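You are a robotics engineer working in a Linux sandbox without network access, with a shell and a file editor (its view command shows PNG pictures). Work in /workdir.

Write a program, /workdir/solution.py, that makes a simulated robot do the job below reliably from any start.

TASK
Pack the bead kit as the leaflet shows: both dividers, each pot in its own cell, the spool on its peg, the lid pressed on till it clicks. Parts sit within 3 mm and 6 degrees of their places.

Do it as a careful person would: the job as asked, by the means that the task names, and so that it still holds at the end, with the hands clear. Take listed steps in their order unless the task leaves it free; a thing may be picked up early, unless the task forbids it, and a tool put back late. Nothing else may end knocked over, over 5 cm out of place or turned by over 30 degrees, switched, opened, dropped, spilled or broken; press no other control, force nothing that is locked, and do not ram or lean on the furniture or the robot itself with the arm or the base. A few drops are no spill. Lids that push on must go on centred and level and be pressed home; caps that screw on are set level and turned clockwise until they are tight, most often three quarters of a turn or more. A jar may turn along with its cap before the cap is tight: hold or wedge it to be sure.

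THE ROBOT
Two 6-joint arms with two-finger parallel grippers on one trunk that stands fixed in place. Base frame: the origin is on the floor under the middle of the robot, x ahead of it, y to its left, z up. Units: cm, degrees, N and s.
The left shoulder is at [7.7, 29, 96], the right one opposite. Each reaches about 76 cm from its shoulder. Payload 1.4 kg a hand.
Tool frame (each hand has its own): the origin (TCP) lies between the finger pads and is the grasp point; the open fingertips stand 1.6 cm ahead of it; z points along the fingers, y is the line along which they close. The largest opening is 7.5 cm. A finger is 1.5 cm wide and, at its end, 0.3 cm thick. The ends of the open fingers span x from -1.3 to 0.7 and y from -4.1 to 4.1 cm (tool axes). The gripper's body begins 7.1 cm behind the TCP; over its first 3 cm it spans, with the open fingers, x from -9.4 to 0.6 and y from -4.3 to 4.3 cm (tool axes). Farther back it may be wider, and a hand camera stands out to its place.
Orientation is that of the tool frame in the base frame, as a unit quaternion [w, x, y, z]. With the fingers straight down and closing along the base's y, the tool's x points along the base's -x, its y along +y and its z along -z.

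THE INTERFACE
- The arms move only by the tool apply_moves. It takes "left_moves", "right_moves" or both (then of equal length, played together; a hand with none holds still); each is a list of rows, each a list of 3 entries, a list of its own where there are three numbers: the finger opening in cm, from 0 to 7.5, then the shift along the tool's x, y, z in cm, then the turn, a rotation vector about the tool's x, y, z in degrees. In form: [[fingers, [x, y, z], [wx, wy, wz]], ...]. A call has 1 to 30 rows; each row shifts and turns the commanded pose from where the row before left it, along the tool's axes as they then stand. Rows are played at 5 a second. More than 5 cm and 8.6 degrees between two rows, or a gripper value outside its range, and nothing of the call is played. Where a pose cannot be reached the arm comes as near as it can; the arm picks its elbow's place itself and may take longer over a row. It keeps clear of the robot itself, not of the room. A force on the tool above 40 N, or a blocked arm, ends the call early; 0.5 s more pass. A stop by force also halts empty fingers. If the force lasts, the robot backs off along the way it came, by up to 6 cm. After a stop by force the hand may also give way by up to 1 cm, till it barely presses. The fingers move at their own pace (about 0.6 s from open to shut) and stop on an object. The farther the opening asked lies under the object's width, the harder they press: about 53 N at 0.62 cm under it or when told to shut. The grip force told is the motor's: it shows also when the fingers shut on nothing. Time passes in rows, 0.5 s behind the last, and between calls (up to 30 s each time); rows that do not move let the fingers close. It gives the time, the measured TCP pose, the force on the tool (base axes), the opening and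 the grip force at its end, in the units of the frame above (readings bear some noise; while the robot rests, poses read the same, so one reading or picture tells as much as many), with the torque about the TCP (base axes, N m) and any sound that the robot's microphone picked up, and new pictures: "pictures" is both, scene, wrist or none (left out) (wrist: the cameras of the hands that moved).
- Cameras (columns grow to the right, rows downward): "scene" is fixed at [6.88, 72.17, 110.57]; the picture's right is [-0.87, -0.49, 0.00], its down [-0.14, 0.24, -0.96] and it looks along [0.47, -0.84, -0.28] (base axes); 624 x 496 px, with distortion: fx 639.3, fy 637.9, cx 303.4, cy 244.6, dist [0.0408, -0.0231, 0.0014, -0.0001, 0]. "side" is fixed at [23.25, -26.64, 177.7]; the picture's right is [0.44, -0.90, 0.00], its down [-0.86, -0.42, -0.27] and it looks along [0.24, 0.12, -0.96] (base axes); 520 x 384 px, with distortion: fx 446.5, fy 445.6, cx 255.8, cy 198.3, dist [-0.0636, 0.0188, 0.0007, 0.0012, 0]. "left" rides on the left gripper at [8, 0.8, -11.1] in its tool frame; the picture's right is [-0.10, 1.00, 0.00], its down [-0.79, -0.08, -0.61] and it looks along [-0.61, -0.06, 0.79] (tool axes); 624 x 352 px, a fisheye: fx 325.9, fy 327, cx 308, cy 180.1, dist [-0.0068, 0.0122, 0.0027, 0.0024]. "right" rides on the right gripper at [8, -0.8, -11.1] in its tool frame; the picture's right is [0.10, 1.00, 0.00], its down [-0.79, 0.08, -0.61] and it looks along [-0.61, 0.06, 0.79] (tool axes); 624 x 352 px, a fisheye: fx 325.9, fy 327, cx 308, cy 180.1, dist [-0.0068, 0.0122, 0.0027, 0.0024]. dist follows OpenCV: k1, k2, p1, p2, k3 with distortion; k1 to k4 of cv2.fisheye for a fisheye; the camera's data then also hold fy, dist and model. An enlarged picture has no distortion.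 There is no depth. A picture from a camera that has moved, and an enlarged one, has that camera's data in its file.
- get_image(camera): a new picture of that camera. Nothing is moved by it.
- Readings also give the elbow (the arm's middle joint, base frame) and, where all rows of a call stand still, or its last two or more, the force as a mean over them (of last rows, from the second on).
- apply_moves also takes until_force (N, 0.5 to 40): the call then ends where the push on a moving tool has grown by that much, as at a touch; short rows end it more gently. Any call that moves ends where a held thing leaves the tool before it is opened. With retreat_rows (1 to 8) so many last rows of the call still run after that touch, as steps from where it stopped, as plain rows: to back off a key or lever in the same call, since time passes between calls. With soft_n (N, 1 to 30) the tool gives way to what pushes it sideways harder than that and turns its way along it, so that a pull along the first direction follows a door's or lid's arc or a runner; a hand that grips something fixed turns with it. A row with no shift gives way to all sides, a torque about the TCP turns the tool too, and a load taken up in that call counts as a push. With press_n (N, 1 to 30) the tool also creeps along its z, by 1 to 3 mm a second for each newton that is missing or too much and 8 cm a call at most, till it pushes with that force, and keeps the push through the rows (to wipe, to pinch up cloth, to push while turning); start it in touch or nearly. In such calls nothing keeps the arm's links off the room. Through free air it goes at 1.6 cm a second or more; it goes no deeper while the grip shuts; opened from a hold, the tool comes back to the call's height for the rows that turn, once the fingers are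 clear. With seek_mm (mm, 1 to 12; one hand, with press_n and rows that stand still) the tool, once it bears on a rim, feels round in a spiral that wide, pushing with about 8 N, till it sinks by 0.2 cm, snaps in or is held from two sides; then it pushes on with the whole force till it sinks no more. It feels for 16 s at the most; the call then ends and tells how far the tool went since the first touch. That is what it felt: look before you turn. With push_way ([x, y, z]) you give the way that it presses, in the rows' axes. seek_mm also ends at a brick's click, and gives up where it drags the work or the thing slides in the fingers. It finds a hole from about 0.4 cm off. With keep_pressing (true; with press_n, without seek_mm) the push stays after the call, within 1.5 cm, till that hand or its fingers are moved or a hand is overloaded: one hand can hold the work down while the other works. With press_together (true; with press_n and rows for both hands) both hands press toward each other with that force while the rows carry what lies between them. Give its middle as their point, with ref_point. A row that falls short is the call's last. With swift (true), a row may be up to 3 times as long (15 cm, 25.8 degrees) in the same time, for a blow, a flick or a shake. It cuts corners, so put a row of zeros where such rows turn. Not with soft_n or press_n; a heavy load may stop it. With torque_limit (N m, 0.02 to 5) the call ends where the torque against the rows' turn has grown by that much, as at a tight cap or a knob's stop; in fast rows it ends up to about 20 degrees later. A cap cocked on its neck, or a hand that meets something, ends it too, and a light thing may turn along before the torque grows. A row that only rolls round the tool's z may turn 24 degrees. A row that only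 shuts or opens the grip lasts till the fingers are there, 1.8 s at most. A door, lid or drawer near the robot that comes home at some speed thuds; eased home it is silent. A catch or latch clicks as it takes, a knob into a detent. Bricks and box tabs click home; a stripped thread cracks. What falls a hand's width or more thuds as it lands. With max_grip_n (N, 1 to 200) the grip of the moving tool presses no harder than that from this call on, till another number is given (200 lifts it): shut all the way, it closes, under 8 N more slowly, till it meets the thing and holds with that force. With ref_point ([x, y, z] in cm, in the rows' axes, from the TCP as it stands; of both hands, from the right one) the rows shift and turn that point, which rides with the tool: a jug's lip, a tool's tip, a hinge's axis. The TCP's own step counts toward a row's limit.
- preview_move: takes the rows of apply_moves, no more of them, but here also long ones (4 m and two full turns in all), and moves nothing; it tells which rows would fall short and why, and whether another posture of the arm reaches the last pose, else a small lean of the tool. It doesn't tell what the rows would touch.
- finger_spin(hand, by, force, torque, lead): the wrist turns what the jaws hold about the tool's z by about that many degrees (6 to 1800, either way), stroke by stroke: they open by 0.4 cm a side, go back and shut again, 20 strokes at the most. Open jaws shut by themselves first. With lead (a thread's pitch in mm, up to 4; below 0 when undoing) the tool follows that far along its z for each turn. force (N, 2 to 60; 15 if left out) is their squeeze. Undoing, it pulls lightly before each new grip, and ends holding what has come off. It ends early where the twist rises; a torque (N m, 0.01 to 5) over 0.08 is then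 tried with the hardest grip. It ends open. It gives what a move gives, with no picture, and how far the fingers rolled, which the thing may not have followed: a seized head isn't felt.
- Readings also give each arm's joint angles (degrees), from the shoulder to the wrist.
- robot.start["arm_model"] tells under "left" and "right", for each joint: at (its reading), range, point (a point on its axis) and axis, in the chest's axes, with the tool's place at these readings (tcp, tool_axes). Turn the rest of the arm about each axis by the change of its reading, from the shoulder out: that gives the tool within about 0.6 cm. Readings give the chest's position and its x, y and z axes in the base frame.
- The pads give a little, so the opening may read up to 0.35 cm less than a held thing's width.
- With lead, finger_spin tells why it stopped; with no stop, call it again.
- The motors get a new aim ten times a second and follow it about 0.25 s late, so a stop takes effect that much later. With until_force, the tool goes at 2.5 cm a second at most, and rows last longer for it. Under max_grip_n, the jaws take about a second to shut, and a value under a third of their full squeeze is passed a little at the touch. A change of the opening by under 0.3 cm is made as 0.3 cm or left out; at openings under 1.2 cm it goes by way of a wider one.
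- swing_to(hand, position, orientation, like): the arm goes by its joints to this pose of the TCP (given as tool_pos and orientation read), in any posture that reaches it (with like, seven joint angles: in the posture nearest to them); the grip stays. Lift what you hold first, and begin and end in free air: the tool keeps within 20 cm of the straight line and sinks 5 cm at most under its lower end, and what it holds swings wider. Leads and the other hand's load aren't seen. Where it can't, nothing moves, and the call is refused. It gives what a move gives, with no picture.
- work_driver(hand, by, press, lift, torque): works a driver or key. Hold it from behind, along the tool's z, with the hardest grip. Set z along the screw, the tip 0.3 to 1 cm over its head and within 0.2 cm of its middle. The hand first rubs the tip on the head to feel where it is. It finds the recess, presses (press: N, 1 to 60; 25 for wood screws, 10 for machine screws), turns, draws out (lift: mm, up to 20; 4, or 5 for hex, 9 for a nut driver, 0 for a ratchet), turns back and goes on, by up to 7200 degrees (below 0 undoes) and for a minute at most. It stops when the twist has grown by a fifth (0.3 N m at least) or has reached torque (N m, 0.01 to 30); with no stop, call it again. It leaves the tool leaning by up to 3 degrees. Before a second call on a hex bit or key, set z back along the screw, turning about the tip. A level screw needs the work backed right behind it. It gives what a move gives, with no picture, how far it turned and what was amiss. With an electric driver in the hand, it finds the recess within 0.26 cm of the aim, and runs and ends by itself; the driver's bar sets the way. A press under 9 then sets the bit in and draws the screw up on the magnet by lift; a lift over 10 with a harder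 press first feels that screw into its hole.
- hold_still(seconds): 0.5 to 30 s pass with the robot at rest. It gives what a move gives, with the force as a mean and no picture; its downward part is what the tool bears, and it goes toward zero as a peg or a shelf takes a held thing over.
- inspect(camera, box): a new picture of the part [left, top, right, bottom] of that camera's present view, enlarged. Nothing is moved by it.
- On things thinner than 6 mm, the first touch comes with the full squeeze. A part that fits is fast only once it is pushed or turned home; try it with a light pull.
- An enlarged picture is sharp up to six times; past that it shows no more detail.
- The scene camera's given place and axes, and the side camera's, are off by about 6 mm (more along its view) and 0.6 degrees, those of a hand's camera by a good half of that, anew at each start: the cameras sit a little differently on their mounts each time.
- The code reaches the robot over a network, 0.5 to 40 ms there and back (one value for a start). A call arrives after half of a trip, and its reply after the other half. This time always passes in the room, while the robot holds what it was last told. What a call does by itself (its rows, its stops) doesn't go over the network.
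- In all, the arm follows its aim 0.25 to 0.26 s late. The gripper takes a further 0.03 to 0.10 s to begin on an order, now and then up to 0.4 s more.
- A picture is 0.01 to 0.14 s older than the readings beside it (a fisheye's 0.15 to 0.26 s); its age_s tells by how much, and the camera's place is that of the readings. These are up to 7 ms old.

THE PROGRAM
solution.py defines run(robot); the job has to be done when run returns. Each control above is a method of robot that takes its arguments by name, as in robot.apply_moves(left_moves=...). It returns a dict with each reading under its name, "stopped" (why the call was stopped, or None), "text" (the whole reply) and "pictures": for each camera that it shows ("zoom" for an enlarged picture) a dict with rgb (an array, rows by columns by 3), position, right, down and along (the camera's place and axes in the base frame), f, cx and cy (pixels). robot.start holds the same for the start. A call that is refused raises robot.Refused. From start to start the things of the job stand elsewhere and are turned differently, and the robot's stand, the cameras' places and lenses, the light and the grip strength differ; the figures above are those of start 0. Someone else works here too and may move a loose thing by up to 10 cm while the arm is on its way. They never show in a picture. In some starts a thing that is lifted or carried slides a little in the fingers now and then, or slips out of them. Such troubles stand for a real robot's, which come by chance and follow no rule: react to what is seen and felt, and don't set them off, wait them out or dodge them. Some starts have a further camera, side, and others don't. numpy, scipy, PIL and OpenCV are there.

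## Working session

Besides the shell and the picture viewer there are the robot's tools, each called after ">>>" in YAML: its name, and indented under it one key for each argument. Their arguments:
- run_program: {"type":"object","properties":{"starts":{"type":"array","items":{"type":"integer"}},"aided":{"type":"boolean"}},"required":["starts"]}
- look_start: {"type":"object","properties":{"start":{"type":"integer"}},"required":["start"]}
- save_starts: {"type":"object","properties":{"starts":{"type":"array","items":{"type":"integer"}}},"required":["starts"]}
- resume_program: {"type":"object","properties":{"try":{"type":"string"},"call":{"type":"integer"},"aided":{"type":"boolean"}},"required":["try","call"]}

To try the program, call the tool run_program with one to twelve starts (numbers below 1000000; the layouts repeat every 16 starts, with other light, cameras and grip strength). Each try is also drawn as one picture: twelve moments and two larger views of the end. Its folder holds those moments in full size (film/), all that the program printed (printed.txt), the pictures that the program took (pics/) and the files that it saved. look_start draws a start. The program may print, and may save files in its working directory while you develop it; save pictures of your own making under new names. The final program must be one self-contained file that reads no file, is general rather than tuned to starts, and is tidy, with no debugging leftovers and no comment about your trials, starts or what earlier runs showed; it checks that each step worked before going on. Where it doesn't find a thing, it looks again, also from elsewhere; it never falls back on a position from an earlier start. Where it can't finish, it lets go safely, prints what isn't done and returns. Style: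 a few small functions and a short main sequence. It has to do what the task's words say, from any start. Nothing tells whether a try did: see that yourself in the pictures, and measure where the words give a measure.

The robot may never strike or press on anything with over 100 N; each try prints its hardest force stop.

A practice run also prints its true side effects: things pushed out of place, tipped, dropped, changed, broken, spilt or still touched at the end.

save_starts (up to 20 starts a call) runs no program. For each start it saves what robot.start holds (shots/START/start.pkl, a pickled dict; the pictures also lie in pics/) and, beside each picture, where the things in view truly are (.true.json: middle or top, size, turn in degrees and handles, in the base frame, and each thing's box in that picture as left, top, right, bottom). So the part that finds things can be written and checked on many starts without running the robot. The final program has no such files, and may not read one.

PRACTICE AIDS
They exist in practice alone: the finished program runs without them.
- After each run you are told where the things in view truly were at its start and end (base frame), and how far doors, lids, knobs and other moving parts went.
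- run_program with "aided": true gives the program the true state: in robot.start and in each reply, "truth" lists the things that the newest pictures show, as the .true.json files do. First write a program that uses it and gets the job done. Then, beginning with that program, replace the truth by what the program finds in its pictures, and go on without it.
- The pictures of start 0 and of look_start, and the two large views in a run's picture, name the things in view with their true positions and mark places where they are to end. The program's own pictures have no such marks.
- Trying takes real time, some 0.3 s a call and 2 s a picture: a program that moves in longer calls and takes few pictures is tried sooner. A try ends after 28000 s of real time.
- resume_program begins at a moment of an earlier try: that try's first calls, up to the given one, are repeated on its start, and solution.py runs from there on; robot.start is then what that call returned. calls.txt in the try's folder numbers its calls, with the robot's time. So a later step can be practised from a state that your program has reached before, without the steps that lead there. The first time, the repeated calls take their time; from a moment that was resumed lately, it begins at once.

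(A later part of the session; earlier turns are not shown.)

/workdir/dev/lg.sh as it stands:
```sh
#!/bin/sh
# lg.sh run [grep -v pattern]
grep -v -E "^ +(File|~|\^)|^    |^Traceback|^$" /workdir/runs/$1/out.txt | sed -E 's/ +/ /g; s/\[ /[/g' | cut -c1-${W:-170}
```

```bash
cd /workdir; W=130 dev/lg.sh 028_start49 | grep -v "SEEN\|AIM\| case left\| case right"| head -150
```

```text
 0 c0 v-1 SNAP put_on 
 849 c16 v3 handle [39.60 -17.65 74.96 0.00 0.00 18.00] 0.61
 849 c16 v3 plan lid 28.09 ('right', array([35.50, -21.67, 0.00]), 'pitch', 0)
 852 c18 v4 sight lid [39.40 -18.00 75.37 -0.17 -0.01 12.05] moved [-0.20 -0.34 0.41] score 0.95 support 0.37
 859 c21 v4 gripped 1.57 [0.09 -0.03 -0.05 0.07 0.17 0.40] q [18.31 40.48 89.83 53.45 90.45 9.11]
 870 c29 v4 set down [-0.46 -0.15 -0.66 -0.36 1.24 -0.21]
 908 c46 v10 find case [36.46 -4.70 73.96 0.00 0.00 45.42] 0.58
 908 c46 v10 find lid [36.00 -21.20 73.96 0.00 0.00 3.00] 0.62
 917 c49 v12 CHECK pink pot [0.02 0.02 0.04 0.01 -0.00 -0.00] 0.88
 917 c49 v12 CHECK yellow pot [0.18 0.05 0.04 0.01 0.03 0.00] 0.93
 917 c49 v12 CHECK blue pot [0.04 0.03 0.03 0.03 -0.01 -0.00] 0.87
 917 c49 v12 CHECK orange pot [0.05 -0.11 0.03 0.01 0.00 0.00] 0.91
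 917 c49 v12 CHECK spool [0.07 0.02 0.00 0.01 -0.04 -0.00] 0.78
 917 c49 v12 SNAP pack lid
 917 c49 v12 plan lid 0.10 ('right', array([36.46, -4.70, 45.42]), 'pitch', 0)
 924 c52 v13 sight lid [35.73 -21.08 74.04 -0.22 0.15 1.37] moved [-0.27 0.12 0.08] score 0.71 support 0.55
 931 c55 v13 gripped 1.32 [-0.01 0.00 -0.05 0.02 0.03 0.00] q [14.13 34.04 104.87 45.16 90.50 16.00]
 934 c57 v13 SNAP put_on 
 941 c61 v13 TROUBLE dropped
 971 c73 v17 handle [38.82 -7.00 76.96 0.00 0.00 48.00] 0.74
 971 c73 v17 plan lid 28.14 ('right', array([35.50, -21.67, 0.00]), 'pitch', 0)
 976 c75 v18 sight lid [38.83 -7.26 77.42 -0.11 -0.09 46.22] moved [0.00 -0.26 0.46] score 0.95 support 0.44
 982 c78 v18 gripped 1.57 [-0.00 -0.09 -0.06 -0.06 0.17 0.05] q [34.98 46.60 73.75 63.31 90.47 -8.05]
 996 c86 v18 set down [-0.43 -0.16 -0.29 -0.24 0.76 0.01]
1035 c104 v24 find case [36.56 -4.60 73.96 0.00 0.00 45.42] 0.57
1035 c104 v24 find lid [36.40 -21.00 73.96 0.00 0.00 3.00] 0.49
1044 c107 v26 CHECK pink pot [0.03 -0.23 0.04 0.02 -0.01 0.00] 0.87
1044 c107 v26 CHECK yellow pot [0.17 -0.00 0.04 0.01 0.02 0.00] 0.93
1044 c107 v26 CHECK blue pot [0.03 0.02 0.03 0.02 -0.01 -0.00] 0.83
1044 c107 v26 CHECK orange pot [-0.11 -0.15 0.03 0.01 -0.01 -0.00] 0.90
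1044 c107 v26 CHECK spool [0.09 -0.05 -0.00 0.01 -0.05 -0.00] 0.81
1044 c107 v26 SNAP pack pink pot
1044 c107 v26 plan pink pot 3.95 ('left', array([35.28, -2.74, -74.58]), 'pitch', 0)
1053 c111 v27 sight pink pot [35.49 -3.21 74.40 -0.01 0.01 -73.27] moved [0.02 -0.33 0.00] score 0.93 support 0.89
1060 c114 v27 gripped 3.59 [-0.07 0.08 -0.15 -0.09 -0.17 0.01] q [50.05 57.59 62.17 61.44 89.12 -22.71]
1063 c116 v27 SNAP set_in 
1099 c151 v45 CHECK yellow pot [0.17 -0.00 0.03 0.02 0.02 0.00] 0.93
1099 c151 v45 CHECK blue pot [0.04 0.02 0.02 0.03 -0.01 -0.00] 0.86
1099 c151 v45 CHECK orange pot [-0.11 -0.15 0.02 0.02 -0.01 -0.00] 0.91
1099 c151 v45 CHECK spool [0.09 -0.05 -0.00 0.00 -0.04 0.00] 0.80
1099 c151 v45 CHECK pink pot [-0.01 0.03 0.04 0.01 -0.00 -0.00] 0.89
1099 c151 v45 SNAP pack lid
1099 c151 v45 plan lid 0.10 ('right', array([36.60, -4.76, 45.53]), 'pitch', 0)
1107 c154 v46 sight lid [36.38 -21.34 74.05 -0.18 0.19 0.02] moved [-0.02 -0.34 0.09] score 0.63 support 0.49
1114 c157 v46 gripped 1.32 [0.01 -0.04 -0.10 0.01 0.12 0.12] q [13.41 35.07 103.16 45.77 90.48 16.51]
1116 c159 v46 SNAP put_on 
1124 c163 v46 TROUBLE dropped
1153 c175 v50 handle [42.89 -10.54 76.46 0.00 0.00 54.00] 0.62
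1153 c175 v50 plan lid 28.29 ('right', array([35.50, -21.67, 0.00]), 'pitch', 0)
1158 c177 v51 sight lid [42.88 -10.67 76.43 -0.17 0.01 51.33] moved [-0.01 -0.12 -0.03] score 0.96 support 0.32
1165 c180 v51 gripped 1.59 [-0.27 -0.25 0.07 0.79 -0.53 -0.07] q [29.08 51.53 66.90 66.30 89.98 -18.93]
1177 c187 v51 set down [-0.48 -0.21 -1.20 -0.47 1.48 0.03]
1215 c204 v57 find case [36.48 -4.65 73.96 0.00 0.00 45.53] 0.58
1215 c204 v57 find lid [36.60 -21.40 73.96 0.00 0.00 3.00] 0.55
1223 c207 v59 CHECK yellow pot [0.17 0.00 0.04 0.01 0.02 0.00] 0.93
1223 c207 v59 CHECK blue pot [-0.11 -0.08 0.03 0.03 -0.02 -0.00] 0.85
1223 c207 v59 CHECK orange pot [-0.03 -0.18 0.03 0.02 0.00 -0.00] 0.90
1223 c207 v59 CHECK spool [0.10 0.00 -0.00 0.01 -0.05 -0.00] 0.83
1223 c207 v59 CHECK pink pot [0.05 0.06 0.04 0.01 -0.01 0.00] 0.86
1223 c207 v59 SNAP pack lid
1223 c207 v59 plan lid 0.10 ('right', array([36.48, -4.65, 45.53]), 'pitch', 0)
1231 c210 v60 sight lid [36.26 -21.33 74.04 -0.24 0.16 0.10] moved [-0.34 0.07 0.08] score 0.63 support 0.53
1238 c213 v60 gripped 1.32 [0.01 -0.02 -0.20 0.04 0.07 0.06] q [13.46 35.03 103.57 45.44 90.50 16.55]
1240 c215 v60 SNAP put_on 
1247 c219 v60 TROUBLE dropped
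1279 c232 v64 handle [35.77 -3.97 77.46 0.00 0.00 48.00] 0.74
1279 c232 v64 plan lid 28.13 ('right', array([35.50, -21.67, 0.00]), 'pitch', 0)
1283 c234 v65 sight lid [35.59 -4.09 77.57 -0.06 -0.01 45.26] moved [-0.18 -0.12 0.11] score 0.97 support 0.59
1289 c237 v65 gripped 1.38 [-0.21 0.47 0.04 -1.77 -0.41 0.02] q [40.50 45.01 76.12 63.01 92.19 -1.53]
1301 c244 v65 set down [-0.66 -0.09 -0.68 -0.68 1.33 0.20]
1339 c261 v71 find case [36.38 -4.75 73.96 0.00 0.00 45.53] 0.57
1339 c261 v71 find lid [36.80 -21.60 73.96 0.00 0.00 3.00] 0.62
1347 c264 v73 CHECK yellow pot [0.17 0.00 0.03 0.03 0.02 0.00] 0.94
1347 c264 v73 CHECK blue pot [-0.29 -0.07 0.02 0.03 -0.01 -0.00] 0.90
1347 c264 v73 CHECK orange pot [-0.04 -0.03 0.02 0.02 -0.00 0.00] 0.89
1347 c264 v73 CHECK spool [0.09 0.02 -0.00 0.01 -0.04 0.00] 0.83
1347 c264 v73 CHECK pink pot [0.04 0.09 0.04 0.02 -0.01 -0.00] 0.89
1347 c264 v73 SNAP pack blue pot
1347 c264 v73 plan blue pot 4.62 ('right', array([38.27, -6.00, 0.53]), 'pitch', 0)
1357 c268 v74 sight blue pot [38.36 -6.26 74.29 0.02 -0.05 -30.84] moved [0.24 -0.00 -0.09] score 0.92 support 0.74
1364 c271 v74 gripped 3.59 [-0.04 0.01 -0.04 0.01 0.02 0.07] q [29.77 46.13 84.51 53.19 90.36 63.78]
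1367 c273 v74 SNAP set_in 
1404 c304 v86 CHECK yellow pot [0.18 0.00 0.03 0.02 0.01 0.00] 0.94
1404 c304 v86 CHECK orange pot [-0.04 -0.02 0.02 0.02 0.00 0.00] 0.79
1404 c304 v86 CHECK spool [0.09 0.02 -0.00 0.01 -0.04 0.00] 0.83
1404 c304 v86 CHECK pink pot [0.05 0.08 0.04 0.02 -0.01 -0.00] 0.89
1404 c304 v86 CHECK blue pot [-0.05 0.04 0.02 0.03 -0.01 -0.00] 0.88
1404 c304 v86 SNAP pack lid
1404 c304 v86 plan lid 0.09 ('right', array([36.50, -4.79, 45.75]), 'pitch', 0)
1411 c307 v87 sight lid [36.63 -21.54 74.02 -0.08 0.14 -0.21] moved [-0.17 0.06 0.07] score 0.56 support 0.52
1418 c310 v87 gripped 1.32 [-0.01 -0.02 -0.10 -0.12 -0.06 0.00] q [12.94 35.51 102.50 46.14 90.48 16.39]
1421 c312 v87 SNAP put_on 
1428 c316 v87 TROUBLE dropped
1460 c329 v91 handle [43.90 -10.58 75.46 0.00 0.00 42.00] 0.69
1460 c329 v91 plan lid 28.64 ('right', array([35.50, -21.67, 0.00]), 'pitch', 10)
1464 c331 v92 sight lid [43.63 -11.01 75.81 -0.10 -0.05 37.93] moved [-0.27 -0.43 0.35] score 0.91 support 0.31
1470 c334 v92 gripped 1.67 [-0.01 -0.02 -0.03 -0.06 0.10 -0.15] q [26.33 43.63 82.07 48.29 88.31 -8.04]
1485 c343 v92 set down [0.04 0.00 -0.12 0.07 0.25 0.02]
1524 c361 v98 find case [36.60 -4.48 73.96 0.00 0.00 45.75] 0.57
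1524 c361 v98 find lid [35.80 -21.20 73.96 0.00 0.00 3.00] 0.52
1532 c364 v100 CHECK yellow pot [0.18 0.00 0.03 0.02 0.02 0.00] 0.91
1532 c364 v100 CHECK orange pot [-0.03 -0.01 0.02 0.02 -0.00 -0.00] 0.90
1532 c364 v100 CHECK spool [0.06 0.06 -0.01 0.01 -0.04 -0.00] 0.85
1532 c364 v100 CHECK pink pot [0.05 0.08 0.03 0.02 -0.01 -0.00] 0.86
1532 c364 v100 CHECK blue pot [-0.12 0.26 0.02 0.03 -0.01 -0.00] 0.82
1532 c364 v100 SNAP pack blue pot
1532 c364 v100 plan blue pot 5.16 ('right', array([38.49, -5.72, -14.25]), 'pitch', 10)
1542 c368 v101 sight blue pot [38.28 -5.98 74.41 0.08 -0.11 -14.42] moved [0.07 -0.36 0.03] score 0.87 support 0.88
1549 c371 v101 gripped 3.59 [0.19 -0.01 -0.03 0.04 0.12 -0.25] q [33.93 41.73 91.05 44.06 97.75 51.39]
1551 c373 v101 SNAP set_in 
1584 c403 v115 CHECK yellow pot [0.17 -0.01 0.03 0.02 0.02 0.00] 0.94
1584 c403 v115 CHECK orange pot [-0.04 -0.02 0.02 0.01 -0.01 0.00] 0.86
1584 c403 v115 CHECK spool [0.05 0.06 0.00 0.01 -0.04 0.00] 0.81
1584 c403 v115 CHECK pink pot [0.04 0.08 0.04 0.01 -0.00 -0.00] 0.87
1584 c403 v115 CHECK blue pot [0.05 -0.01 0.03 0.03 -0.00 -0.00] 0.86
1584 c403 v115 SNAP pack lid
1584 c403 v115 plan lid 0.10 ('right', array([36.51, -4.92, 45.62]), 'pitch', 0)
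1592 c406 v116 sight lid [35.70 -21.54 74.03 -0.15 0.20 0.37] moved [-0.10 -0.34 0.07] score 0.61 support 0.50
1598 c409 v116 gripped 1.32 [0.14 0.02 -0.16 -0.01 0.01 -0.02] q [13.20 34.26 104.85 45.01 90.45 16.09]
1601 c411 v116 SNAP put_on 
1607 c415 v116 !! None ['heard: thud']
1607 c415 v116 TROUBLE dropped
1637 c427 v120 handle [29.59 -12.06 73.96 0.00 0.00 132.00] 0.26
1670 c441 v126 find case [36.61 -4.62 73.96 0.00 0.00 45.62] 0.57
1670 c441 v126 find lid [21.80 9.20 73.96 0.00 0.00 96.00] 0.30
1678 c444 v128 CHECK yellow pot [0.17 0.00 0.03 0.03 0.02 0.00] 0.94
1678 c444 v128 CHECK orange pot [-0.03 -0.01 0.01 0.03 -0.02 -0.00] 0.88
1678 c444 v128 CHECK spool [0.09 0.05 -0.01 0.01 -0.04 0.00] 0.79
1678 c444 v128 CHECK pink pot [0.05 0.08 0.03 0.03 -0.01 -0.00] 0.91
1678 c444 v128 CHECK blue pot [0.06 -0.01 0.01 0.03 -0.01 -0.00] 0.90
1678 c444 v128 SNAP pack lid
1678 c444 v128 plan lid 0.16 ('right', array([36.61, -4.62, 45.62]), 'pitch', 0)
1687 c448 v129 sight lid [20.45 11.77 74.01 -0.25 -0.31 89.55] moved [-1.35 2.57 0.05] score 0.35 support 0.12
1687 c449 v130 sight lid [20.51 12.41 74.02 -0.35 -0.31 89.70] moved [-1.29 3.21 0.06] score 0.36 support 0.32
1724 c464 v136 find case [36.51 -4.72 73.96 0.00 0.00 45.62] 0.58
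1724 c464 v136 find lid [21.80 11.20 73.96 0.00 0.00 99.00] 0.31
1724 c464 v136 plan lid 0.53 ('right', array([36.51, -4.72, 45.62]), 'pitch', 0)
1734 c467 v137 sight lid [20.51 13.27 73.96 -0.19 -0.16 89.92] moved [-1.29 2.07 -0.00] score 0.37 support 0.28
1734 c468 v138 sight lid [20.54 13.63 73.95 -0.22 -0.22 89.91] moved [-1.26 2.43 -0.01] score 0.37 support 0.37
1770 c483 v144 find case [36.61 -4.62 73.96 0.00 0.00 45.62] 0.59
1770 c483 v144 find lid [21.80 24.00 73.96 0.00 0.00 93.00] 0.29
1770 c483 v144 plan lid 10 None
1770 c483 v144 plan lid 16.35 ('right', array([40.50, -18.67, 30.00]), 'pitch', 30)
1782 c486 v145 sight lid [20.56 21.70 73.99 0.07 0.09 90.10] moved [-1.24 -2.30 0.03] score 0.33 support 0.14
1782 c487 v146 sight lid [20.53 26.28 74.06 0.00 0.01 89.58] moved [-1.27 2.28 0.10] score 0.31 support 0.27
1820 c503 v152 find case [36.51 -4.52 73.96 0.00 0.00 45.62] 0.55
1820 c503 v152 find lid [21.80 9.40 73.96 0.00 0.00 96.00] 0.29
1820 c503 v152 plan lid 5.10 ('right', array([40.50, -18.67, 30.00]), 'pitch', 0)
1831 c506 v153 sight lid [20.10 11.90 73.96 0.00 0.00 91.50] moved [-1.70 2.50 0.00] score 0.35 support 0.00
1831 c507 v154 sight lid [20.47 12.39 74.04 -0.35 -0.31 89.73] moved [-1.33 2.99 0.09] score 0.36 support 0.31
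```

```bash
cd /workdir; ls; wc -l src/*; cat build.sh; cat src/a_geom.py src/b_vision.py
```

```text
__pycache__
build.sh
dev
pics
runs
shots
solution.py
src
start0
   61 src/a_geom.py
  215 src/b_vision.py
  200 src/c_arm.py
  151 src/d_hand.py
  197 src/e_bench.py
  170 src/f_move.py
  207 src/g_job.py
 1201 total
#!/bin/sh
cd /workdir; cat src/*.py $1 dev/debug.py > solution.py; python3 -m py_compile solution.py
"""Packs the bead kit: long divider, short divider, four pots, spool, lid.

Lengths are in cm and angles in degrees. A pose is a 4 x 4 matrix. A thing's own frame lies in the
middle of its underside; the case's x runs from the peg to the pots.
"""
from dataclasses import dataclass, replace
from itertools import product

import cv2
import numpy as np
from numpy.linalg import inv, norm
from scipy.optimize import least_squares


class Trouble(Exception):
    """A step did not work."""


# ---------------------------------------------------------------- geometry

def pose(x=0.0, y=0.0, z=0.0, rx=0.0, ry=0.0, rz=0.0):
    """The pose with this shift and rotation vector."""
    T = np.eye(4)
    T[:3, :3] = cv2.Rodrigues(np.radians([rx, ry, rz], dtype=float))[0]
    T[:3, 3] = x, y, z
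    return T


def six(T):
    """Shift and rotation vector of a pose."""
    R = T[:3, :3]
    sine = np.array([R[2, 1] - R[1, 2], R[0, 2] - R[2, 0], R[1, 0] - R[0, 1]]) / 2
    angle = np.arctan2(norm(sine), (np.trace(R) - 1) / 2)
    turn = sine * angle / max(norm(sine), 1e-12) if angle < 3 else cv2.Rodrigues(R.copy())[0].ravel()
    return np.r_[T[:3, 3], np.degrees(turn)]


def place(T, points):
    return np.asarray(points) @ T[:3, :3].T + T[:3, 3]


def yaw_of(T):
    return np.degrees(np.arctan2(T[1, 0], T[0, 0]))


def wrap(angle, period=360):
    return (angle + period / 2) % period - period / 2


def tool(x, y, z, yaw, pitch=0.0):
    """A tool pose with level jaws: the fingers point down, and by pitch toward the heading yaw."""
    return pose(x, y, z, rz=yaw) @ pose(ry=180 - pitch)


def prism(length, width, bottom, top, radius=0.01, x=0.0):
    """Corner points of an upright box with rounded sides; a cylinder if the radius is half the width."""
    count = 3 + int(4 * radius)
    angle = np.radians(np.concatenate([np.linspace(a, a + 90, count) for a in (0, 90, 180, 270)]))
    corner = np.repeat([[1, 1], [-1, 1], [-1, -1], [1, -1]], count, axis=0)
    xy = corner * [length / 2 - radius, width / 2 - radius] + radius * np.c_[np.cos(angle), np.sin(angle)]
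    return np.vstack([np.c_[xy + [x, 0], np.full(len(xy), z)] for z in (bottom, top)])


# ---------------------------------------------------------------- the kit

TABLE, FLOOR, RIM = 74.0, 0.4, 3.0  # the heights of the table, and of the case's floor and rim above it
WOOD_RGB = (180, 150, 105)
SEEN, WOOD, PURPLE, PALE, GREEN, TEAL, PINK, YELLOW, BLUE, ORANGE, VIOLET = (1 << bit for bit in range(11))
PLASTIC, CONTENTS = PURPLE | PALE, GREEN | TEAL | PINK | YELLOW | BLUE | ORANGE
COLOURS = [  # the ranges of hue, saturation and brightness
    (WOOD, 20, 48, 0.27, 0.66, 55, 999), (PALE, 0, 360, 0, 0.26, 90, 999),
    (PURPLE, 254, 300, 0.14, 1, 55, 999), (PURPLE, -60, 16, 0.14, 0.36, 70, 160), (PURPLE, -106, 12, 0.26, 0.45, 40, 80),
    (VIOLET, 254, 290, 0.28, 1, 100, 999), (GREEN, 70, 142, 0.25, 1, 55, 999), (TEAL, 150, 188, 0.4, 1, 45, 999),
    (PINK, -26, -2, 0.47, 1, 60, 999), (PINK, -32, 2, 0.3, 1, 180, 999),
    (YELLOW, 31, 66, 0.63, 1, 60, 999), (YELLOW, 42, 66, 0.52, 1, 180, 999),
    (BLUE, 194, 236, 0.48, 1, 50, 999), (BLUE, 190, 218, 0.22, 1, 50, 999),
    (ORANGE, 5, 29, 0.62, 1, 60, 999), (ORANGE, 14, 29, 0.5, 1, 190, 999)]


@dataclass(eq=False)
class Thing:
    name: str
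    size: tuple  # length, width, height
    faces: list = ()  # for the search: (colours, length, width, height) of level faces; round if as long as wide
    shapes: list = ()  # for the fit: (own colours, background colours, corner points) of convex parts
    grips: list = ()  # where the finger pads may take it: (x, y, z, yaw, width)
    seat: np.ndarray = None  # its pose in the case
    pose: np.ndarray = None  # where it was last seen
    foot: float = 0.0  # how high above the table it stands

    @property
    def round(self):
        return self.size[0] == self.size[1]

    def turned(self, T):
        """The poses in which it looks the same as at T."""
        return [T @ pose(rz=turn) for turn in range(0, 360, 15 if self.round else 360 if self.name == 'case' else 180)]


def divider(name, length, colour, yaw, off_centre):
    body = np.vstack([prism(length, 0.3, 0.23, 2.4), prism(length - 0.4, 0.12, 0, 0)])
    return Thing(name, (length, 0.3, 2.4), [(colour, length, 0.3, 2.3)],
                 [(colour, SEEN, body), (colour, SEEN, prism(length, 0.3, 2.4, 2.4))], [(off_centre, 0, 1.85, 0, 0.3)], pose(3, 0, FLOOR, rz=yaw), foot=0.6)


def pot(name, colour, x, y):
    cap = np.vstack([prism(3.78, 3.78, 3.28, 4.1, 1.89), prism(3.58, 3.58, 4.2, 4.2, 1.79)])
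    return Thing(name, (3.8, 3.8, 4.2), [(colour, 3.8, 3.8, 4.2), (colour, 3.8, 3.8, 3.4)], [(colour, SEEN, cap)],
                 [(0, 0, 3.85, 0, 3.8)], pose(3 + 2.57 * x, 2.22 * y, FLOOR))


def make_kit():
    case = Thing('case', (16.6, 9.4, RIM), [(PURPLE | CONTENTS, 16.6, 9.4, z) for z in (0.1, RIM)],
                 [(PURPLE, WOOD, np.vstack([prism(16.6, 9.4, 0.2, 2.9, 0.3), prism(16.2, 9, 0, RIM, 0.2)])),
                  (PLASTIC, PLASTIC, prism(0.3, 8.2, 2.8, 2.8, x=-2.15)), (PLASTIC, PLASTIC, prism(16.54, 9.34, 2.97, 2.97, 0.27))],
                 [(0, y, 2.2, yaw, 0.3) for y in (-4.55, 4.55) for yaw in (0, 180)]
                 + [(-2.15, y, 2, yaw, 0.3) for y in (-2.2, 2.2) for yaw in (90, 270)])
    dividers = [divider('long divider', 9.9, PALE, 0, 0), divider('short divider', 8.7, GREEN, 90, 1.9)]
    pots = [pot('pink pot', PINK, -1, 1), pot('yellow pot', YELLOW, 1, 1),
            pot('blue pot', BLUE, -1, -1), pot('orange pot', ORANGE, 1, -1)]
    spool = Thing('spool', (4.6, 4.6, 4), [(PALE, 4.6, 4.6, 4), (TEAL | PALE, 4.4, 4.4, 2), (TEAL, 4.4, 4.4, 0.4)],
                  [(PALE, SEEN, prism(4.6, 4.6, 3.78, 4, 2.3)), (PALE | TEAL, SEEN, prism(4.6, 4.6, 0, 4, 2.3))],
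                  [(0, 0, 3.7, 0, 4.6)], pose(-5.15, 0, FLOOR))
    lid = Thing('lid', (17.2, 10, 5.4), [(PLASTIC, 17.2, 10, 0.4), (PLASTIC, 17.2, 10, 3), (PURPLE, 6.2, 1.25, 5.1)],
                [(PLASTIC, WOOD, np.vstack([prism(17.2, 10, 0, 0.85), prism(17, 9.8, 3, 3)])),
                 (PURPLE, SEEN, prism(6.2, 1.25, 4.55, 5.35, 0.15)), *[(SEEN, SEEN, prism(17.2, 10, z, z)) for z in (0, 0.85)]],
                [(0, 0, 4.7, 0, 1.25), (0, 0, 4.7, 90, 6.2)], pose(z=2.3))
    return case, dividers, pots, spool, lid


# ---------------------------------------------------------------- pictures

def white_balance(rgb):
    """The gains that give the table top its standard colour."""
    hue, saturation, value = cv2.split(cv2.cvtColor(np.float32(rgb), cv2.COLOR_RGB2HSV))
    wood = (abs(hue - 36) < 19) & (abs(saturation - 0.45) < 0.22) & (value > 70)
    return np.float32(WOOD_RGB / np.median(rgb[wood], axis=0))


def project(lens, points):
    """Pixels of points that are given in the camera's frame."""
    off_axis = norm(points[..., :2], axis=-1, keepdims=True) + 1e-9
    angle = np.arctan2(off_axis, points[..., 2:])
    if lens.get('model') == 'fisheye':
        radius = angle * np.polyval([*lens['dist'][::-1], 1], angle ** 2)
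    else:
        radius = np.tan(np.minimum(angle, 1.55))
    return points[..., :2] / off_axis * radius * [lens['f'], lens.get('fy', lens['f'])] + [lens['cx'], lens['cy']]


class View:
    """A picture, the colours that each pixel may show (none on the dark hands), and the pose of its camera."""

    def __init__(self, picture, camera, gains):
        self.lens, self.camera = picture, camera
        self.rgb = cv2.GaussianBlur(np.float32(picture['rgb']) * gains, (0, 0), 0.7)
        hue, saturation, value = cv2.split(cv2.cvtColor(self.rgb, cv2.COLOR_RGB2HSV))
        self.colours = np.full(hue.shape, SEEN, np.uint16)
        for colour, first, last, pale, deep, dim, bright in COLOURS:
            self.colours[((hue - first) % 360 < last - first) & (saturation >= pale) & (saturation <= deep)
                         & (value > dim) & (value < bright)] |= colour
        self.colours[(value < 85) & (saturation < np.maximum(0.35, 20 / (value + 1))) & (self.colours & (PURPLE | BLUE) == 0)] = 0

    def pixels(self, points):
        return project(self.lens, place(inv(self.camera), points))

    def scale(self, T):
        """Pixels to a centimetre at a pose."""
        return self.lens['f'] / norm(T[:3, 3] - self.camera[:3, 3])

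    def shows(self, pixels, colours):
        return cv2.remap(self.colours, np.float32(pixels), None, cv2.INTER_NEAREST) & colours > 0


def grid(xs, ys, z):
    return np.stack(np.broadcast_arrays(xs, ys[:, None], z), axis=-1)


def evidence(views, colours, points):
    """A map of a level plane: 1 where it shows these colours, -1 where it doesn't, -0.5 where it is hidden."""
    hits, seen = np.sum([[view.shows(view.pixels(points), bits) for bits in (colours, SEEN)] for view in views], axis=0)
    return np.float32(np.where(seen, 2 * hits / np.maximum(seen, 1) - 1, -0.5))


def template(length, width, T, cell):
    """Weights that favour a face at a pose and count against what lies around it."""
    count = int((np.hypot(length, width) / 2 + norm(T[:2, 3]) + 1.5) / cell)
    steps = cell * np.arange(-count, count + 1)
    x, y, _ = np.moveaxis(place(inv(T), grid(steps, steps, 0)), -1, 0)
    beyond = np.hypot(x, y) - length / 2 if length == width else np.maximum(abs(x) - length / 2, abs(y) - width / 2)
    inside, border = beyond < 0.05, (beyond > 0.2) & (beyond < 1.2)
    return np.float32(inside / inside.sum() - border / border.sum()) / 2


def search(views, thing, centre, span, yaws=range(0, 180, 3), taken=None, contents=()):
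    """The likeliest upright pose of a thing within span of a point and off a taken one, and its score from 0 to 1."""
    cell, border = 0.2, thing.size[0] / 2 + 2
    xs, ys = (c + np.arange(-s - border, s + border, cell) for c, s in zip(centre, np.broadcast_to(span, 2)))
    faces = [(np.eye(4), *face) for face in thing.faces] + [(part.seat, *part.faces[0]) for part in contents if part.round]
    maps = [(evidence(views, colours, grid(xs, ys, centre[2] + T[2, 3] + height)), size, T) for T, colours, *size, height in faces]
    best, cut = (None, -1.0), int(border / cell)
    free = 1 if taken is None else norm(grid(xs, ys, centre[2]) - taken[:3, 3], axis=-1) > 8
    for yaw in [0] if thing.round else yaws:
        scores = np.mean([cv2.filter2D(picture, -1, template(*size, pose(rz=yaw) @ T, cell)) for picture, size, T in maps], axis=0)
        _, score, _, (column, row) = cv2.minMaxLoc((scores * free)[cut:-cut, cut:-cut])
        if score > best[1]:
            best = pose(xs[column + cut], ys[row + cut], centre[2], rz=yaw), score
    return best


def outline(view, T, corners):
    """Points along the outline of a convex part, with their outward directions in the picture."""
    pixels = view.pixels(place(T, corners))
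    hull = cv2.convexHull(np.float32(pixels), returnPoints=False).ravel()
    points, normals = [], []
    for a, b in zip(hull, np.roll(hull, -1)):
        dx, dy = pixels[b] - pixels[a]
        count = int(min(150, np.hypot(dx, dy) / 4 + 0.8))
        points += [corners[a] + (k + 0.5) / count * (corners[b] - corners[a]) for k in range(count)]
        normals += [np.array([dy, -dx]) / (np.hypot(dx, dy) + 1e-9)] * count
    return np.array(points), np.array(normals)


def find_edges(view, pixels, normals, reach, own, background):
    """How far out along each normal the own colours end (nan: nowhere); before the same colour, a lit face."""
    steps = np.arange(-reach - 4, reach + 4.1, 0.5)
    lines = np.float32(pixels[:, None] + normals[:, None] * steps[:, None])
    rgb = cv2.remap(view.rgb, lines, None, cv2.INTER_LINEAR)
    change, inside, outside = rgb[:, 7:-9] - rgb[:, 9:-7], view.shows(lines, own), view.shows(lines, background)
    contrast, outside = (change.mean(axis=-1), outside) if own == background else (norm(change, axis=-1), outside & ~inside)
    score = contrast * (inside[:, 3:-13] & inside[:, 5:-11] & outside[:, 12:-4] & outside[:, 16:])
    rows, best = np.arange(len(pixels))[:, None], score.argmax(axis=1)[:, None]
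    near = np.clip(best + np.arange(-2, 3), 0, score.shape[1] - 1)
    weight = contrast[rows, near] - contrast[rows, near].min(axis=1, keepdims=True) + 1e-6
    return np.where(score.max(axis=1) > 3, (weight * steps[8:-8][near]).sum(axis=1) / weight.sum(axis=1), np.nan)


def edges_near(view, thing, T, reach, heights):
    """Points of the thing's outline, their outward directions, the edges that the picture has near them,
    and how many points are in plain view."""
    found = []
    for own, background, corners in thing.shapes:
        if own != background or reach < 0.3:
            points, normals = outline(view, T, corners)
            pixels = view.pixels(place(T, points))
            out = find_edges(view, pixels, normals, reach * view.scale(T), own, background)
            plain = view.shows(pixels[:, None] + normals[:, None] * [[-2], [4]], own | background).all(axis=1)
            found.append((points, normals, pixels + normals * out[:, None], plain))
    points, normals, edges, plain = map(np.concatenate, zip(*found))
    useful = np.digitize(place(T, points)[:, 2], heights) == 1
    good = useful & np.isfinite(edges[:, 0])
    return points[good], normals[good], edges[good], np.sum(useful & plain | good)


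def refine(views, thing, guess, slack, reach=0.8, heights=(0, np.inf)):
    """Fits the thing's outlines between two heights to the pictures, within slack (six numbers, own axes) of a guess.

    Returns the pose and the share of the visible outline that the pictures bear out.
    """
    def misses(shift):
        T = guess @ pose(*shift)
        return np.concatenate([((view.pixels(place(T, points)) - edges) * normals).sum(axis=1) / view.scale(guess)
                               for view, (points, normals, edges, _) in zip(views, found)]) / (reach / 3)

    shift = np.zeros(6)
    for reach in np.geomspace(reach, max(0.06, 2 / views[0].scale(guess)), 9):
        found = [edges_near(view, thing, guess @ pose(*shift), reach, heights) for view in views]
        if len(misses(shift)) < 12:
            return guess, 0.0
        for _ in range(3):
            miss = misses(shift)
            slope = np.transpose([(misses(shift + step) - miss) / 0.01 for step in 0.01 * np.eye(6)])
            weighted = slope.T * 30 * len(views) / len(miss) / (1 + miss ** 2)
            shift = shift - np.linalg.solve(weighted @ slope + np.diag(1 / np.square(slack)),
                                            weighted @ miss + shift / np.square(slack))
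    return guess @ pose(*shift), np.sum(abs(misses(shift)) < 2) / max(40, sum(count for *_, count in found))
```

```bash
cd /workdir; cat src/c_arm.py src/d_hand.py
```

```text
# ---------------------------------------------------------------- the arms

JOINTS = [0, 1, 3, 4, 5, 6]
SHOULDER, ELBOW, WRIST = 1, 2, slice(3, 6)
BREAKAWAY = np.array([0.6, 1.1, 1.0, 0.8, 0.7, 0.7])
DRAG = np.array([0.3, 0.95, 0.5, 0.55, 0.6, 0.45])
STIFFNESS = np.array([140, 140, 140, 35, 17.5, 17.5])  # N cm for a degree
HOME = np.array([0, 10, 97, 73, 90, 0])  # in this posture the joints' offsets turn the tool but don't shift it
SHAKE = [2, -1.7, 1.4, -1.2, 1, -0.85, 0.7, -0.55, 0.4, -0.25, 0]


class Arm:
    """Moves one arm by its joints. Poses are true poses: the joint readings plus their offsets."""

    def __init__(self, robot, side):
        model, chest = robot.start['arm_model'][side], robot.start['chest position']
        self.robot, self.side = robot, side
        self.at, self.axes = np.array(model['at'])[JOINTS], np.array(model['axis'])[JOINTS]
        self.axes /= norm(self.axes, axis=1, keepdims=True)
        self.pivots = np.array(model['point'])[JOINTS] + chest
        self.limits = (np.array(model['range'])[JOINTS] + [0.5, -0.5]).T
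        self.low, self.high = self.limits + [[2.5], [-2.5]]
        self.low[ELBOW] = 24
        self.rest = pose(*np.add(model['tcp'], chest))
        self.rest[:3, :3] = cv2.Rodrigues(cv2.Rodrigues(np.array(model['tool_axes']).T)[0])[0]
        self.sag, self.opening, self.heard = np.zeros(6), 7.5, ''
        self.correct(np.zeros(6))
        self.read(robot.start)
        self.halt()

    def halt(self):
        self.aim, self.commanded = self.q.copy(), self.chain(self.q)[0]

    def chain(self, q, tip=np.eye(4)):
        """The pose of the tool, or of a tip on it, at these joint angles, and its shift and turn for a degree of each."""
        T, axes, pivots = np.eye(4), [], []
        for axis, pivot, angle in zip(self.axes, self.pivots, q - self.at):
            axes.append(T[:3, :3] @ axis)
            pivots.append(place(T, pivot))
            turn = pose(0, 0, 0, *axis * angle)
            turn[:3, 3] = pivot - turn[:3, :3] @ pivot
            T = T @ turn
        T = T @ self.rest @ tip
        return T, np.vstack([np.radians(np.cross(axes, T[:3, 3] - pivots)).T, np.transpose(axes)])

    def correct(self, offset):
        self.offset, self.shift = offset, pose(*gap(self.chain(HOME + offset)[0], self.chain(HOME)[0])[:3])
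        self.base = place(self.shift, self.pivots[0])[:2]

    def true_chain(self, q, tip=np.eye(4)):
        T, slope = self.chain(q + self.offset, tip)
        return self.shift @ T, slope

    def pose_at(self, q):
        return self.true_chain(q)[0]

    @property
    def pose(self):
        return self.pose_at(self.q)

    def bearing(self, point):
        return np.degrees(np.arctan2(point[1] - self.base[1], point[0] - self.base[0]))

    def solve(self, goal, q=None):
        """The joint readings that come nearest to a pose, and how far they stay from it."""
        if q is None:
            q = np.array([self.axes[0, 2] * self.bearing(goal[:3, 3]), 40, 80, 50, 90, 0])
        weight = np.array([1, 1, 1, 0.35, 0.35, 0.35])
        for _ in range(14):
            T, slope = self.true_chain(q)
            miss, slope = weight * gap(T, goal), weight[:, None] * slope
            if norm(miss) < 0.005:
                break
            slope *= np.where(slope.T @ miss > 0, q < self.high, q > self.low)
            step = np.linalg.solve(slope.T @ slope + 1e-4 * np.eye(6), slope.T @ miss)
            q = np.clip(q + step * min(1, 30 / abs(step).max()), self.low, self.high)
        return q, norm(miss)

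    def reaches(self, *goals):
        return all(self.solve(goal)[1] < 0.05 for goal in goals)

    def read(self, reply):
        """Takes in a reply; the tool's pose sharpens the rounded joint readings."""
        q = np.array(reply[self.side + '_joint angles'])[JOINTS]
        w, *v = reply[self.side + '_orientation']
        read = pose(*reply[self.side + '_tool_pos'], *np.multiply(v, 2 * np.degrees(np.arctan2(norm(v), w)) / norm(v)))
        T, slope = self.chain(q)
        sure = np.array([100, 100, 100, 25, 25, 25])
        self.q = q + np.linalg.lstsq(np.vstack([slope * sure[:, None], 30 * np.eye(6)]),
                                     np.r_[gap(T, read) * sure, np.zeros(6)], rcond=None)[0]
        self.width = reply[self.side + '_gripper_width']
        self.heard += str(reply.get('heard') or '')

    def rows_to(self, aim):
        step = six(inv(self.commanded) @ self.chain(aim)[0]).round(2).reshape(2, 3)
        if max(norm(step, axis=1) / [4.5, 8]) > 1:
            return self.rows_to((self.aim + aim) / 2) + self.rows_to(aim)
        self.aim, self.commanded = aim, self.commanded @ pose(*step.ravel())
        return [[self.opening, *step.tolist()]]

    def play(self, aims):
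        """Sends the motors through these joint angles, a row for each. Readings of idle joints are averaged."""
        old, alone = self.q, np.all(np.equal(aims, self.aim) | np.isclose(aims, self.q + self.sag), axis=0)
        rows = [row for aim in np.clip(aims, *self.limits) for row in self.rows_to(aim)]
        for first in range(0, len(rows), 30):
            reply = self.robot.apply_moves(**{self.side + '_moves': rows[first:first + 30]}, pictures='none')
            self.read(reply)
            if reply['stopped'] or 'out of reach' in reply['text']:
                self.halt()
                raise Trouble(reply['stopped'] or f'the {self.side} arm fell short')
        self.q = np.where(alone & (abs(self.q - old) < 0.4), (2 * old + self.q) / 3, self.q)

    def line(self, start, goal, pace):
        """The aims that take the tool from some joint angles straight to a pose, starting and ending gently."""
        end, miss = self.solve(goal)
        if miss > 3:
            raise Trouble(f'a pose is beyond the {self.side} arm')
        a, b = self.pose_at(start)[:3, 3], self.pose_at(end)[:3, 3]
        count = int(max(norm(b - a) / pace, abs(end - start).sum() / 9, abs(end - start).max() / 4.5)) + 2
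        aims = []
        for share in np.cumsum(np.r_[0.5, np.ones(count - 2), 0.5]) / (count - 1):
            q = start + share * (end - start)
            T = self.pose_at(q)
            T[:3, 3] = a + share * (b - a)
            straight, miss = self.solve(T, q)
            aims.append((straight if miss < 0.05 else q) + self.sag)
        return aims

    def move(self, goal, pace=2.5):
        aims = self.line(self.aim - self.sag, goal, pace)
        self.play(aims + aims[-1:])

    def glide(self, goal, pace=0.6):
        """A short straight move in which each joint is led by as much as its friction holds it back."""
        aims = self.line(self.q, goal, pace)
        lead = DRAG * np.clip((aims[-1] - self.sag - self.q) / 0.4, -1, 1)
        self.play([aim + lead for aim in aims + aims[-1:]])

    def settle(self, goal, pace=1.5):
        """Goes to a pose and ends with a dying shake, which frees the joints from their friction."""
        aims = self.line(self.aim - self.sag, goal, pace)
        self.play(aims + [aims[-1] + size * BREAKAWAY * [1, 1, -1, 1, 1, 1] for size in SHAKE])
        self.sag += 0.6 * np.clip(self.aim - self.q, -2, 2) - 0.6 * self.sag

    def raised(self, goal, height):
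        """The pose from which the shoulder alone lowers the tool by height to a pose."""
        q = self.solve(goal)[0]
        q[SHOULDER] += height / self.true_chain(q)[1][2, SHOULDER]
        return self.pose_at(q)

    def sink(self, depth):
        """Lowers the tool by the shoulder alone, while friction locks the other joints. Gives how far it sank."""
        before, slope = self.true_chain(self.q)
        turn, aims = max(0.55, abs(depth / slope[2, SHOULDER])), np.tile(self.aim, (6, 1))
        leads = DRAG[SHOULDER] + turn * np.array([0.25, 0.5, 0.75, 1, 1, 1])
        aims[:, SHOULDER] = (self.q + self.sag)[SHOULDER] + np.sign(depth) * leads
        self.play(list(aims))
        return before[2, 3] - self.pose[2, 3]

    def push(self, force):
        """Bears straight down with this force, by leading each joint as far as it gives under the load."""
        lead = -force * np.degrees(self.true_chain(self.q)[1][2]) / STIFFNESS
        goal = self.q + self.sag + lead
        self.play([*np.linspace(self.aim, goal, 6)[1:], goal, goal])

    def relax(self):
        self.play([self.q + self.sag])

    def grip(self, opening):
        self.opening = opening
        self.play([self.aim] * 2)

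    def wrist_miss(self, goal, tip):
        """The turns of the wrist joints after which the shoulder alone would take the tip to a place and heading."""
        q, joints, parts = self.q.copy(), [1, 3, 4, 5], [0, 1, 2, 5]
        for _ in range(3):
            T, slope = self.true_chain(q, tip)
            q[joints] += np.linalg.solve(slope[parts][:, joints], gap(T, goal)[parts])
        return (q - self.q)[WRIST]

    def tap_wrist(self, turns, within):
        """Turns the wrist joints by small angles, in taps that just overcome their friction."""
        goal, strength, rest = self.q[WRIST] + turns, np.full(3, 0.75), self.q + self.sag
        for _ in range(12):
            before, rest, tap = self.q[WRIST], rest.copy(), np.zeros(6)
            need = (goal - before) * (abs(goal - before) > within)
            if not need.any():
                return
            rest[WRIST] = np.where(need, goal + self.sag[WRIST], rest[WRIST])
            tap[WRIST] = np.sign(need) * strength + 0.8 * need
            self.play([rest + tap, rest, rest])
            share = (self.q[WRIST] - before) / np.where(need, need, np.inf)
            strength += (need != 0) * (0.2 * (share < 0.3) - 0.15 * (share > 1.5))


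def gap(T, goal):
    """Shift and turn, in base axes, from one pose to another."""
    return np.r_[goal[:3, 3] - T[:3, 3], six(goal @ inv(T))[3:]]


# ---------------------------------------------------------------- the hands

FINGERTIP = np.array([0.62, 0.17, 1.6])
PAD = pose(z=-1.05)
CARRY = TABLE + 13


class Hand(Arm):
    """An arm with its camera and what it holds."""

    def __init__(self, robot, side):
        super().__init__(robot, side)
        self.lens = robot.start['pictures'][side]
        camera = pose(*self.lens['position'])
        camera[:3, :3] = np.transpose([self.lens[axis] for axis in ('right', 'down', 'along')])
        self.mount = inv(self.pose) @ camera
        self.gains = white_balance(self.lens['rgb'])
        self.inward = -np.sign(self.base[1])
        self.held = self.hold = None  # the thing in the fingers and its pose in the tool frame

    @property
    def load(self):
        """The pose of the thing in the fingers."""
        return self.pose @ self.hold

    def look(self, points=None):
        """The camera's whole view, or an enlarged one of these points."""
        camera = self.pose @ self.mount
        if points is None:
            return View(self.robot.get_image(camera=self.side)['pictures'][self.side], camera, self.gains)
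        pixels, size = project(self.lens, place(inv(camera), points)), np.array(self.lens['rgb'].shape[1::-1])
        box = np.r_[np.clip(pixels.min(axis=0) - 6, 0, size - 40), np.clip(pixels.max(axis=0) + 6, 40, size)]
        reply = self.robot.inspect(camera=self.side, box=box.astype(int).tolist())
        return View(reply['pictures']['zoom'], camera, self.gains)

    def perch(self, radius, inward, height, pitch=0):
        """The pose within reach that is nearest to one given in polar terms about the arm's own base."""
        return self.pose_at(self.solve(pose(*self.base, rz=inward * self.inward) @ tool(radius, 0, TABLE + height, 0, pitch))[0])

    @property
    def lookout(self):
        """A pose out of the other hand's way, from which the camera watches the middle of the table."""
        x, y = self.base + [24, 0]
        return self.pose_at(self.solve(tool(x, y, TABLE + 28, np.degrees(np.arctan2(-y, 42 - x)), 35))[0])

    def park(self):
        """Goes to the lookout, and opens if empty."""
        goal, self.opening = self.lookout, 0 if self.held else 7.5
        if norm(gap(self.pose, goal) / [3, 3, 3, 15, 15, 15]) > 1 or self.width < self.opening - 0.5:
            self.travel(goal)

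    def above(self, goal):
        """A pose at carrying height over a goal, nearer to the base if need be; None if there is none."""
        for back in (0, 2, 4):
            T = goal.copy()
            T[:3, 3] += place(pose(rz=self.bearing(T[:3, 3])), [-back, 0, max(0, CARRY - T[2, 3])])
            if self.reaches(T):
                return T

    def travel(self, goal):
        """Goes up, across and down to a pose."""
        away = gap(self.pose, goal)
        if norm(away[:2]) > 3 or norm(away[3:]) > 12:
            for T in (self.pose, goal):
                over = self.above(T)
                if T[2, 3] < CARRY - 1.5 and over is not None:
                    self.move(over)
        self.move(goal)

    def touch_down(self):
        """Sinks until something stops the hand."""
        for _ in range(5):
            if self.sink(0.8) < 0.3:
                return

    def let_go(self):
        """Opens the fingers a little and lifts them clear."""
        self.held = None
        self.grip(min(7.5, self.width + 1))
        self.glide(lifted(self.pose, 2))
        self.move(lifted(self.pose, 3.5))

    def withdraw(self):
        """Rises from wherever it was stopped, with its load if it still has one."""
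        self.grip(self.opening)
        if self.held and self.width < 0.1:
            self.held.pose, self.held = self.load, None
        if self.pose[2, 3] < CARRY - 3:
            if not self.held:
                self.let_go()
            self.move(lifted(self.pose, max(1, CARRY - self.pose[2, 3])))

    def effort(self, T, opening, obstacles):
        """How awkward a pose is with the fingers this far apart; inf if the hand can't take it."""
        if abs(wrap(yaw_of(T) + 180 - self.bearing(T[:3, 3]))) > 112:
            return np.inf
        q, miss = self.solve(T)
        fingers = place(T, [[x, side * (opening / 2 + 0.35), z] for side in (-1, 1)
                            for x, z in ((-0.7, 1.6), (0, 1.6), (0.7, 1.6), (-1.3, 0.5), (0, 0.5), (0.7, 0.5))])
        camera = place(T, self.mount[:3, 3] - [[0, 0, 0], [0, 0, 5]])
        if miss > 0.05 or camera[0, 2] < TABLE + 2.6:
            return np.inf
        room = min([2] + [min(*distance(fingers, other), *distance(camera, other) - 2.5) for other in obstacles])
        joints = (max(0, 70 - q[ELBOW], q[ELBOW] - 130) / 10) ** 2 + max(0, q[3] - 74) / 4 + (q[5] / 75) ** 2
        return joints + max(0, self.inward * T[1, 3] - 14) + 1.5 / max(room, 0.01) - 0.75

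    def find_fingertips(self):
        """Corrects the camera's place on the hand by where it sees the two open fingertips."""
        self.grip(7.5)
        tips = (FINGERTIP + [0, self.width / 2, 0]) * [[1, -1, 1], [1, 1, 1]]
        view = self.look(place(self.pose, tips * [1, 1.3, 1]))
        dark, seen = np.uint8(view.colours == 0), []
        scale = view.lens['f'] / 14.5
        for pixel in view.pixels(place(self.pose, tips)):
            left, top = np.maximum(pixel - 1.4 * scale, 0).astype(int)
            window = dark[top:int(pixel[1] + 1.4 * scale), left:int(pixel[0] + 1.4 * scale)]
            parts = cv2.connectedComponents(cv2.morphologyEx(window, cv2.MORPH_OPEN, np.ones((3, 3))))[1]
            rows, columns = np.nonzero(parts == np.bincount(parts[-1], minlength=2)[1:].argmax() + 1)
            if len(rows) == 0 or rows.min() == 0:
                return False
            seen.append([left + columns[rows < rows.min() + 0.15 * scale].mean(), top + rows.min()])
        fit = least_squares(lambda shift: (project(view.lens, place(inv(pose(*shift) @ self.mount), tips)) - seen).ravel(),
                            np.zeros(3))
        if norm(fit.x) > 1.5 or norm(fit.fun) > 0.15 * scale:
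            return False
        self.mount = pose(*fit.x) @ self.mount
        return True


def flat(T, height):
    """The pose set upright at this height."""
    return pose(T[0, 3], T[1, 3], height, rz=yaw_of(T))


def lifted(T, height):
    return pose(z=height) @ T


def around(thing, T, margin):
    length, width, height = thing.size
    return place(T, prism(length + 2 * margin, width + 2 * margin, 0, height, width / 2 + margin if thing.round else 0.01))


def distance(points, thing):
    """How far points are from the thing's box."""
    x, y, z = abs(place(inv(thing.pose), points) - [0, 0, thing.size[2] / 2]).T
    length, width, height = np.divide(thing.size, 2)
    beyond = [np.hypot(x, y) - length, z - height] if thing.round else [x - length, y - width, z - height]
    return norm(np.maximum(beyond, 0), axis=0)
```

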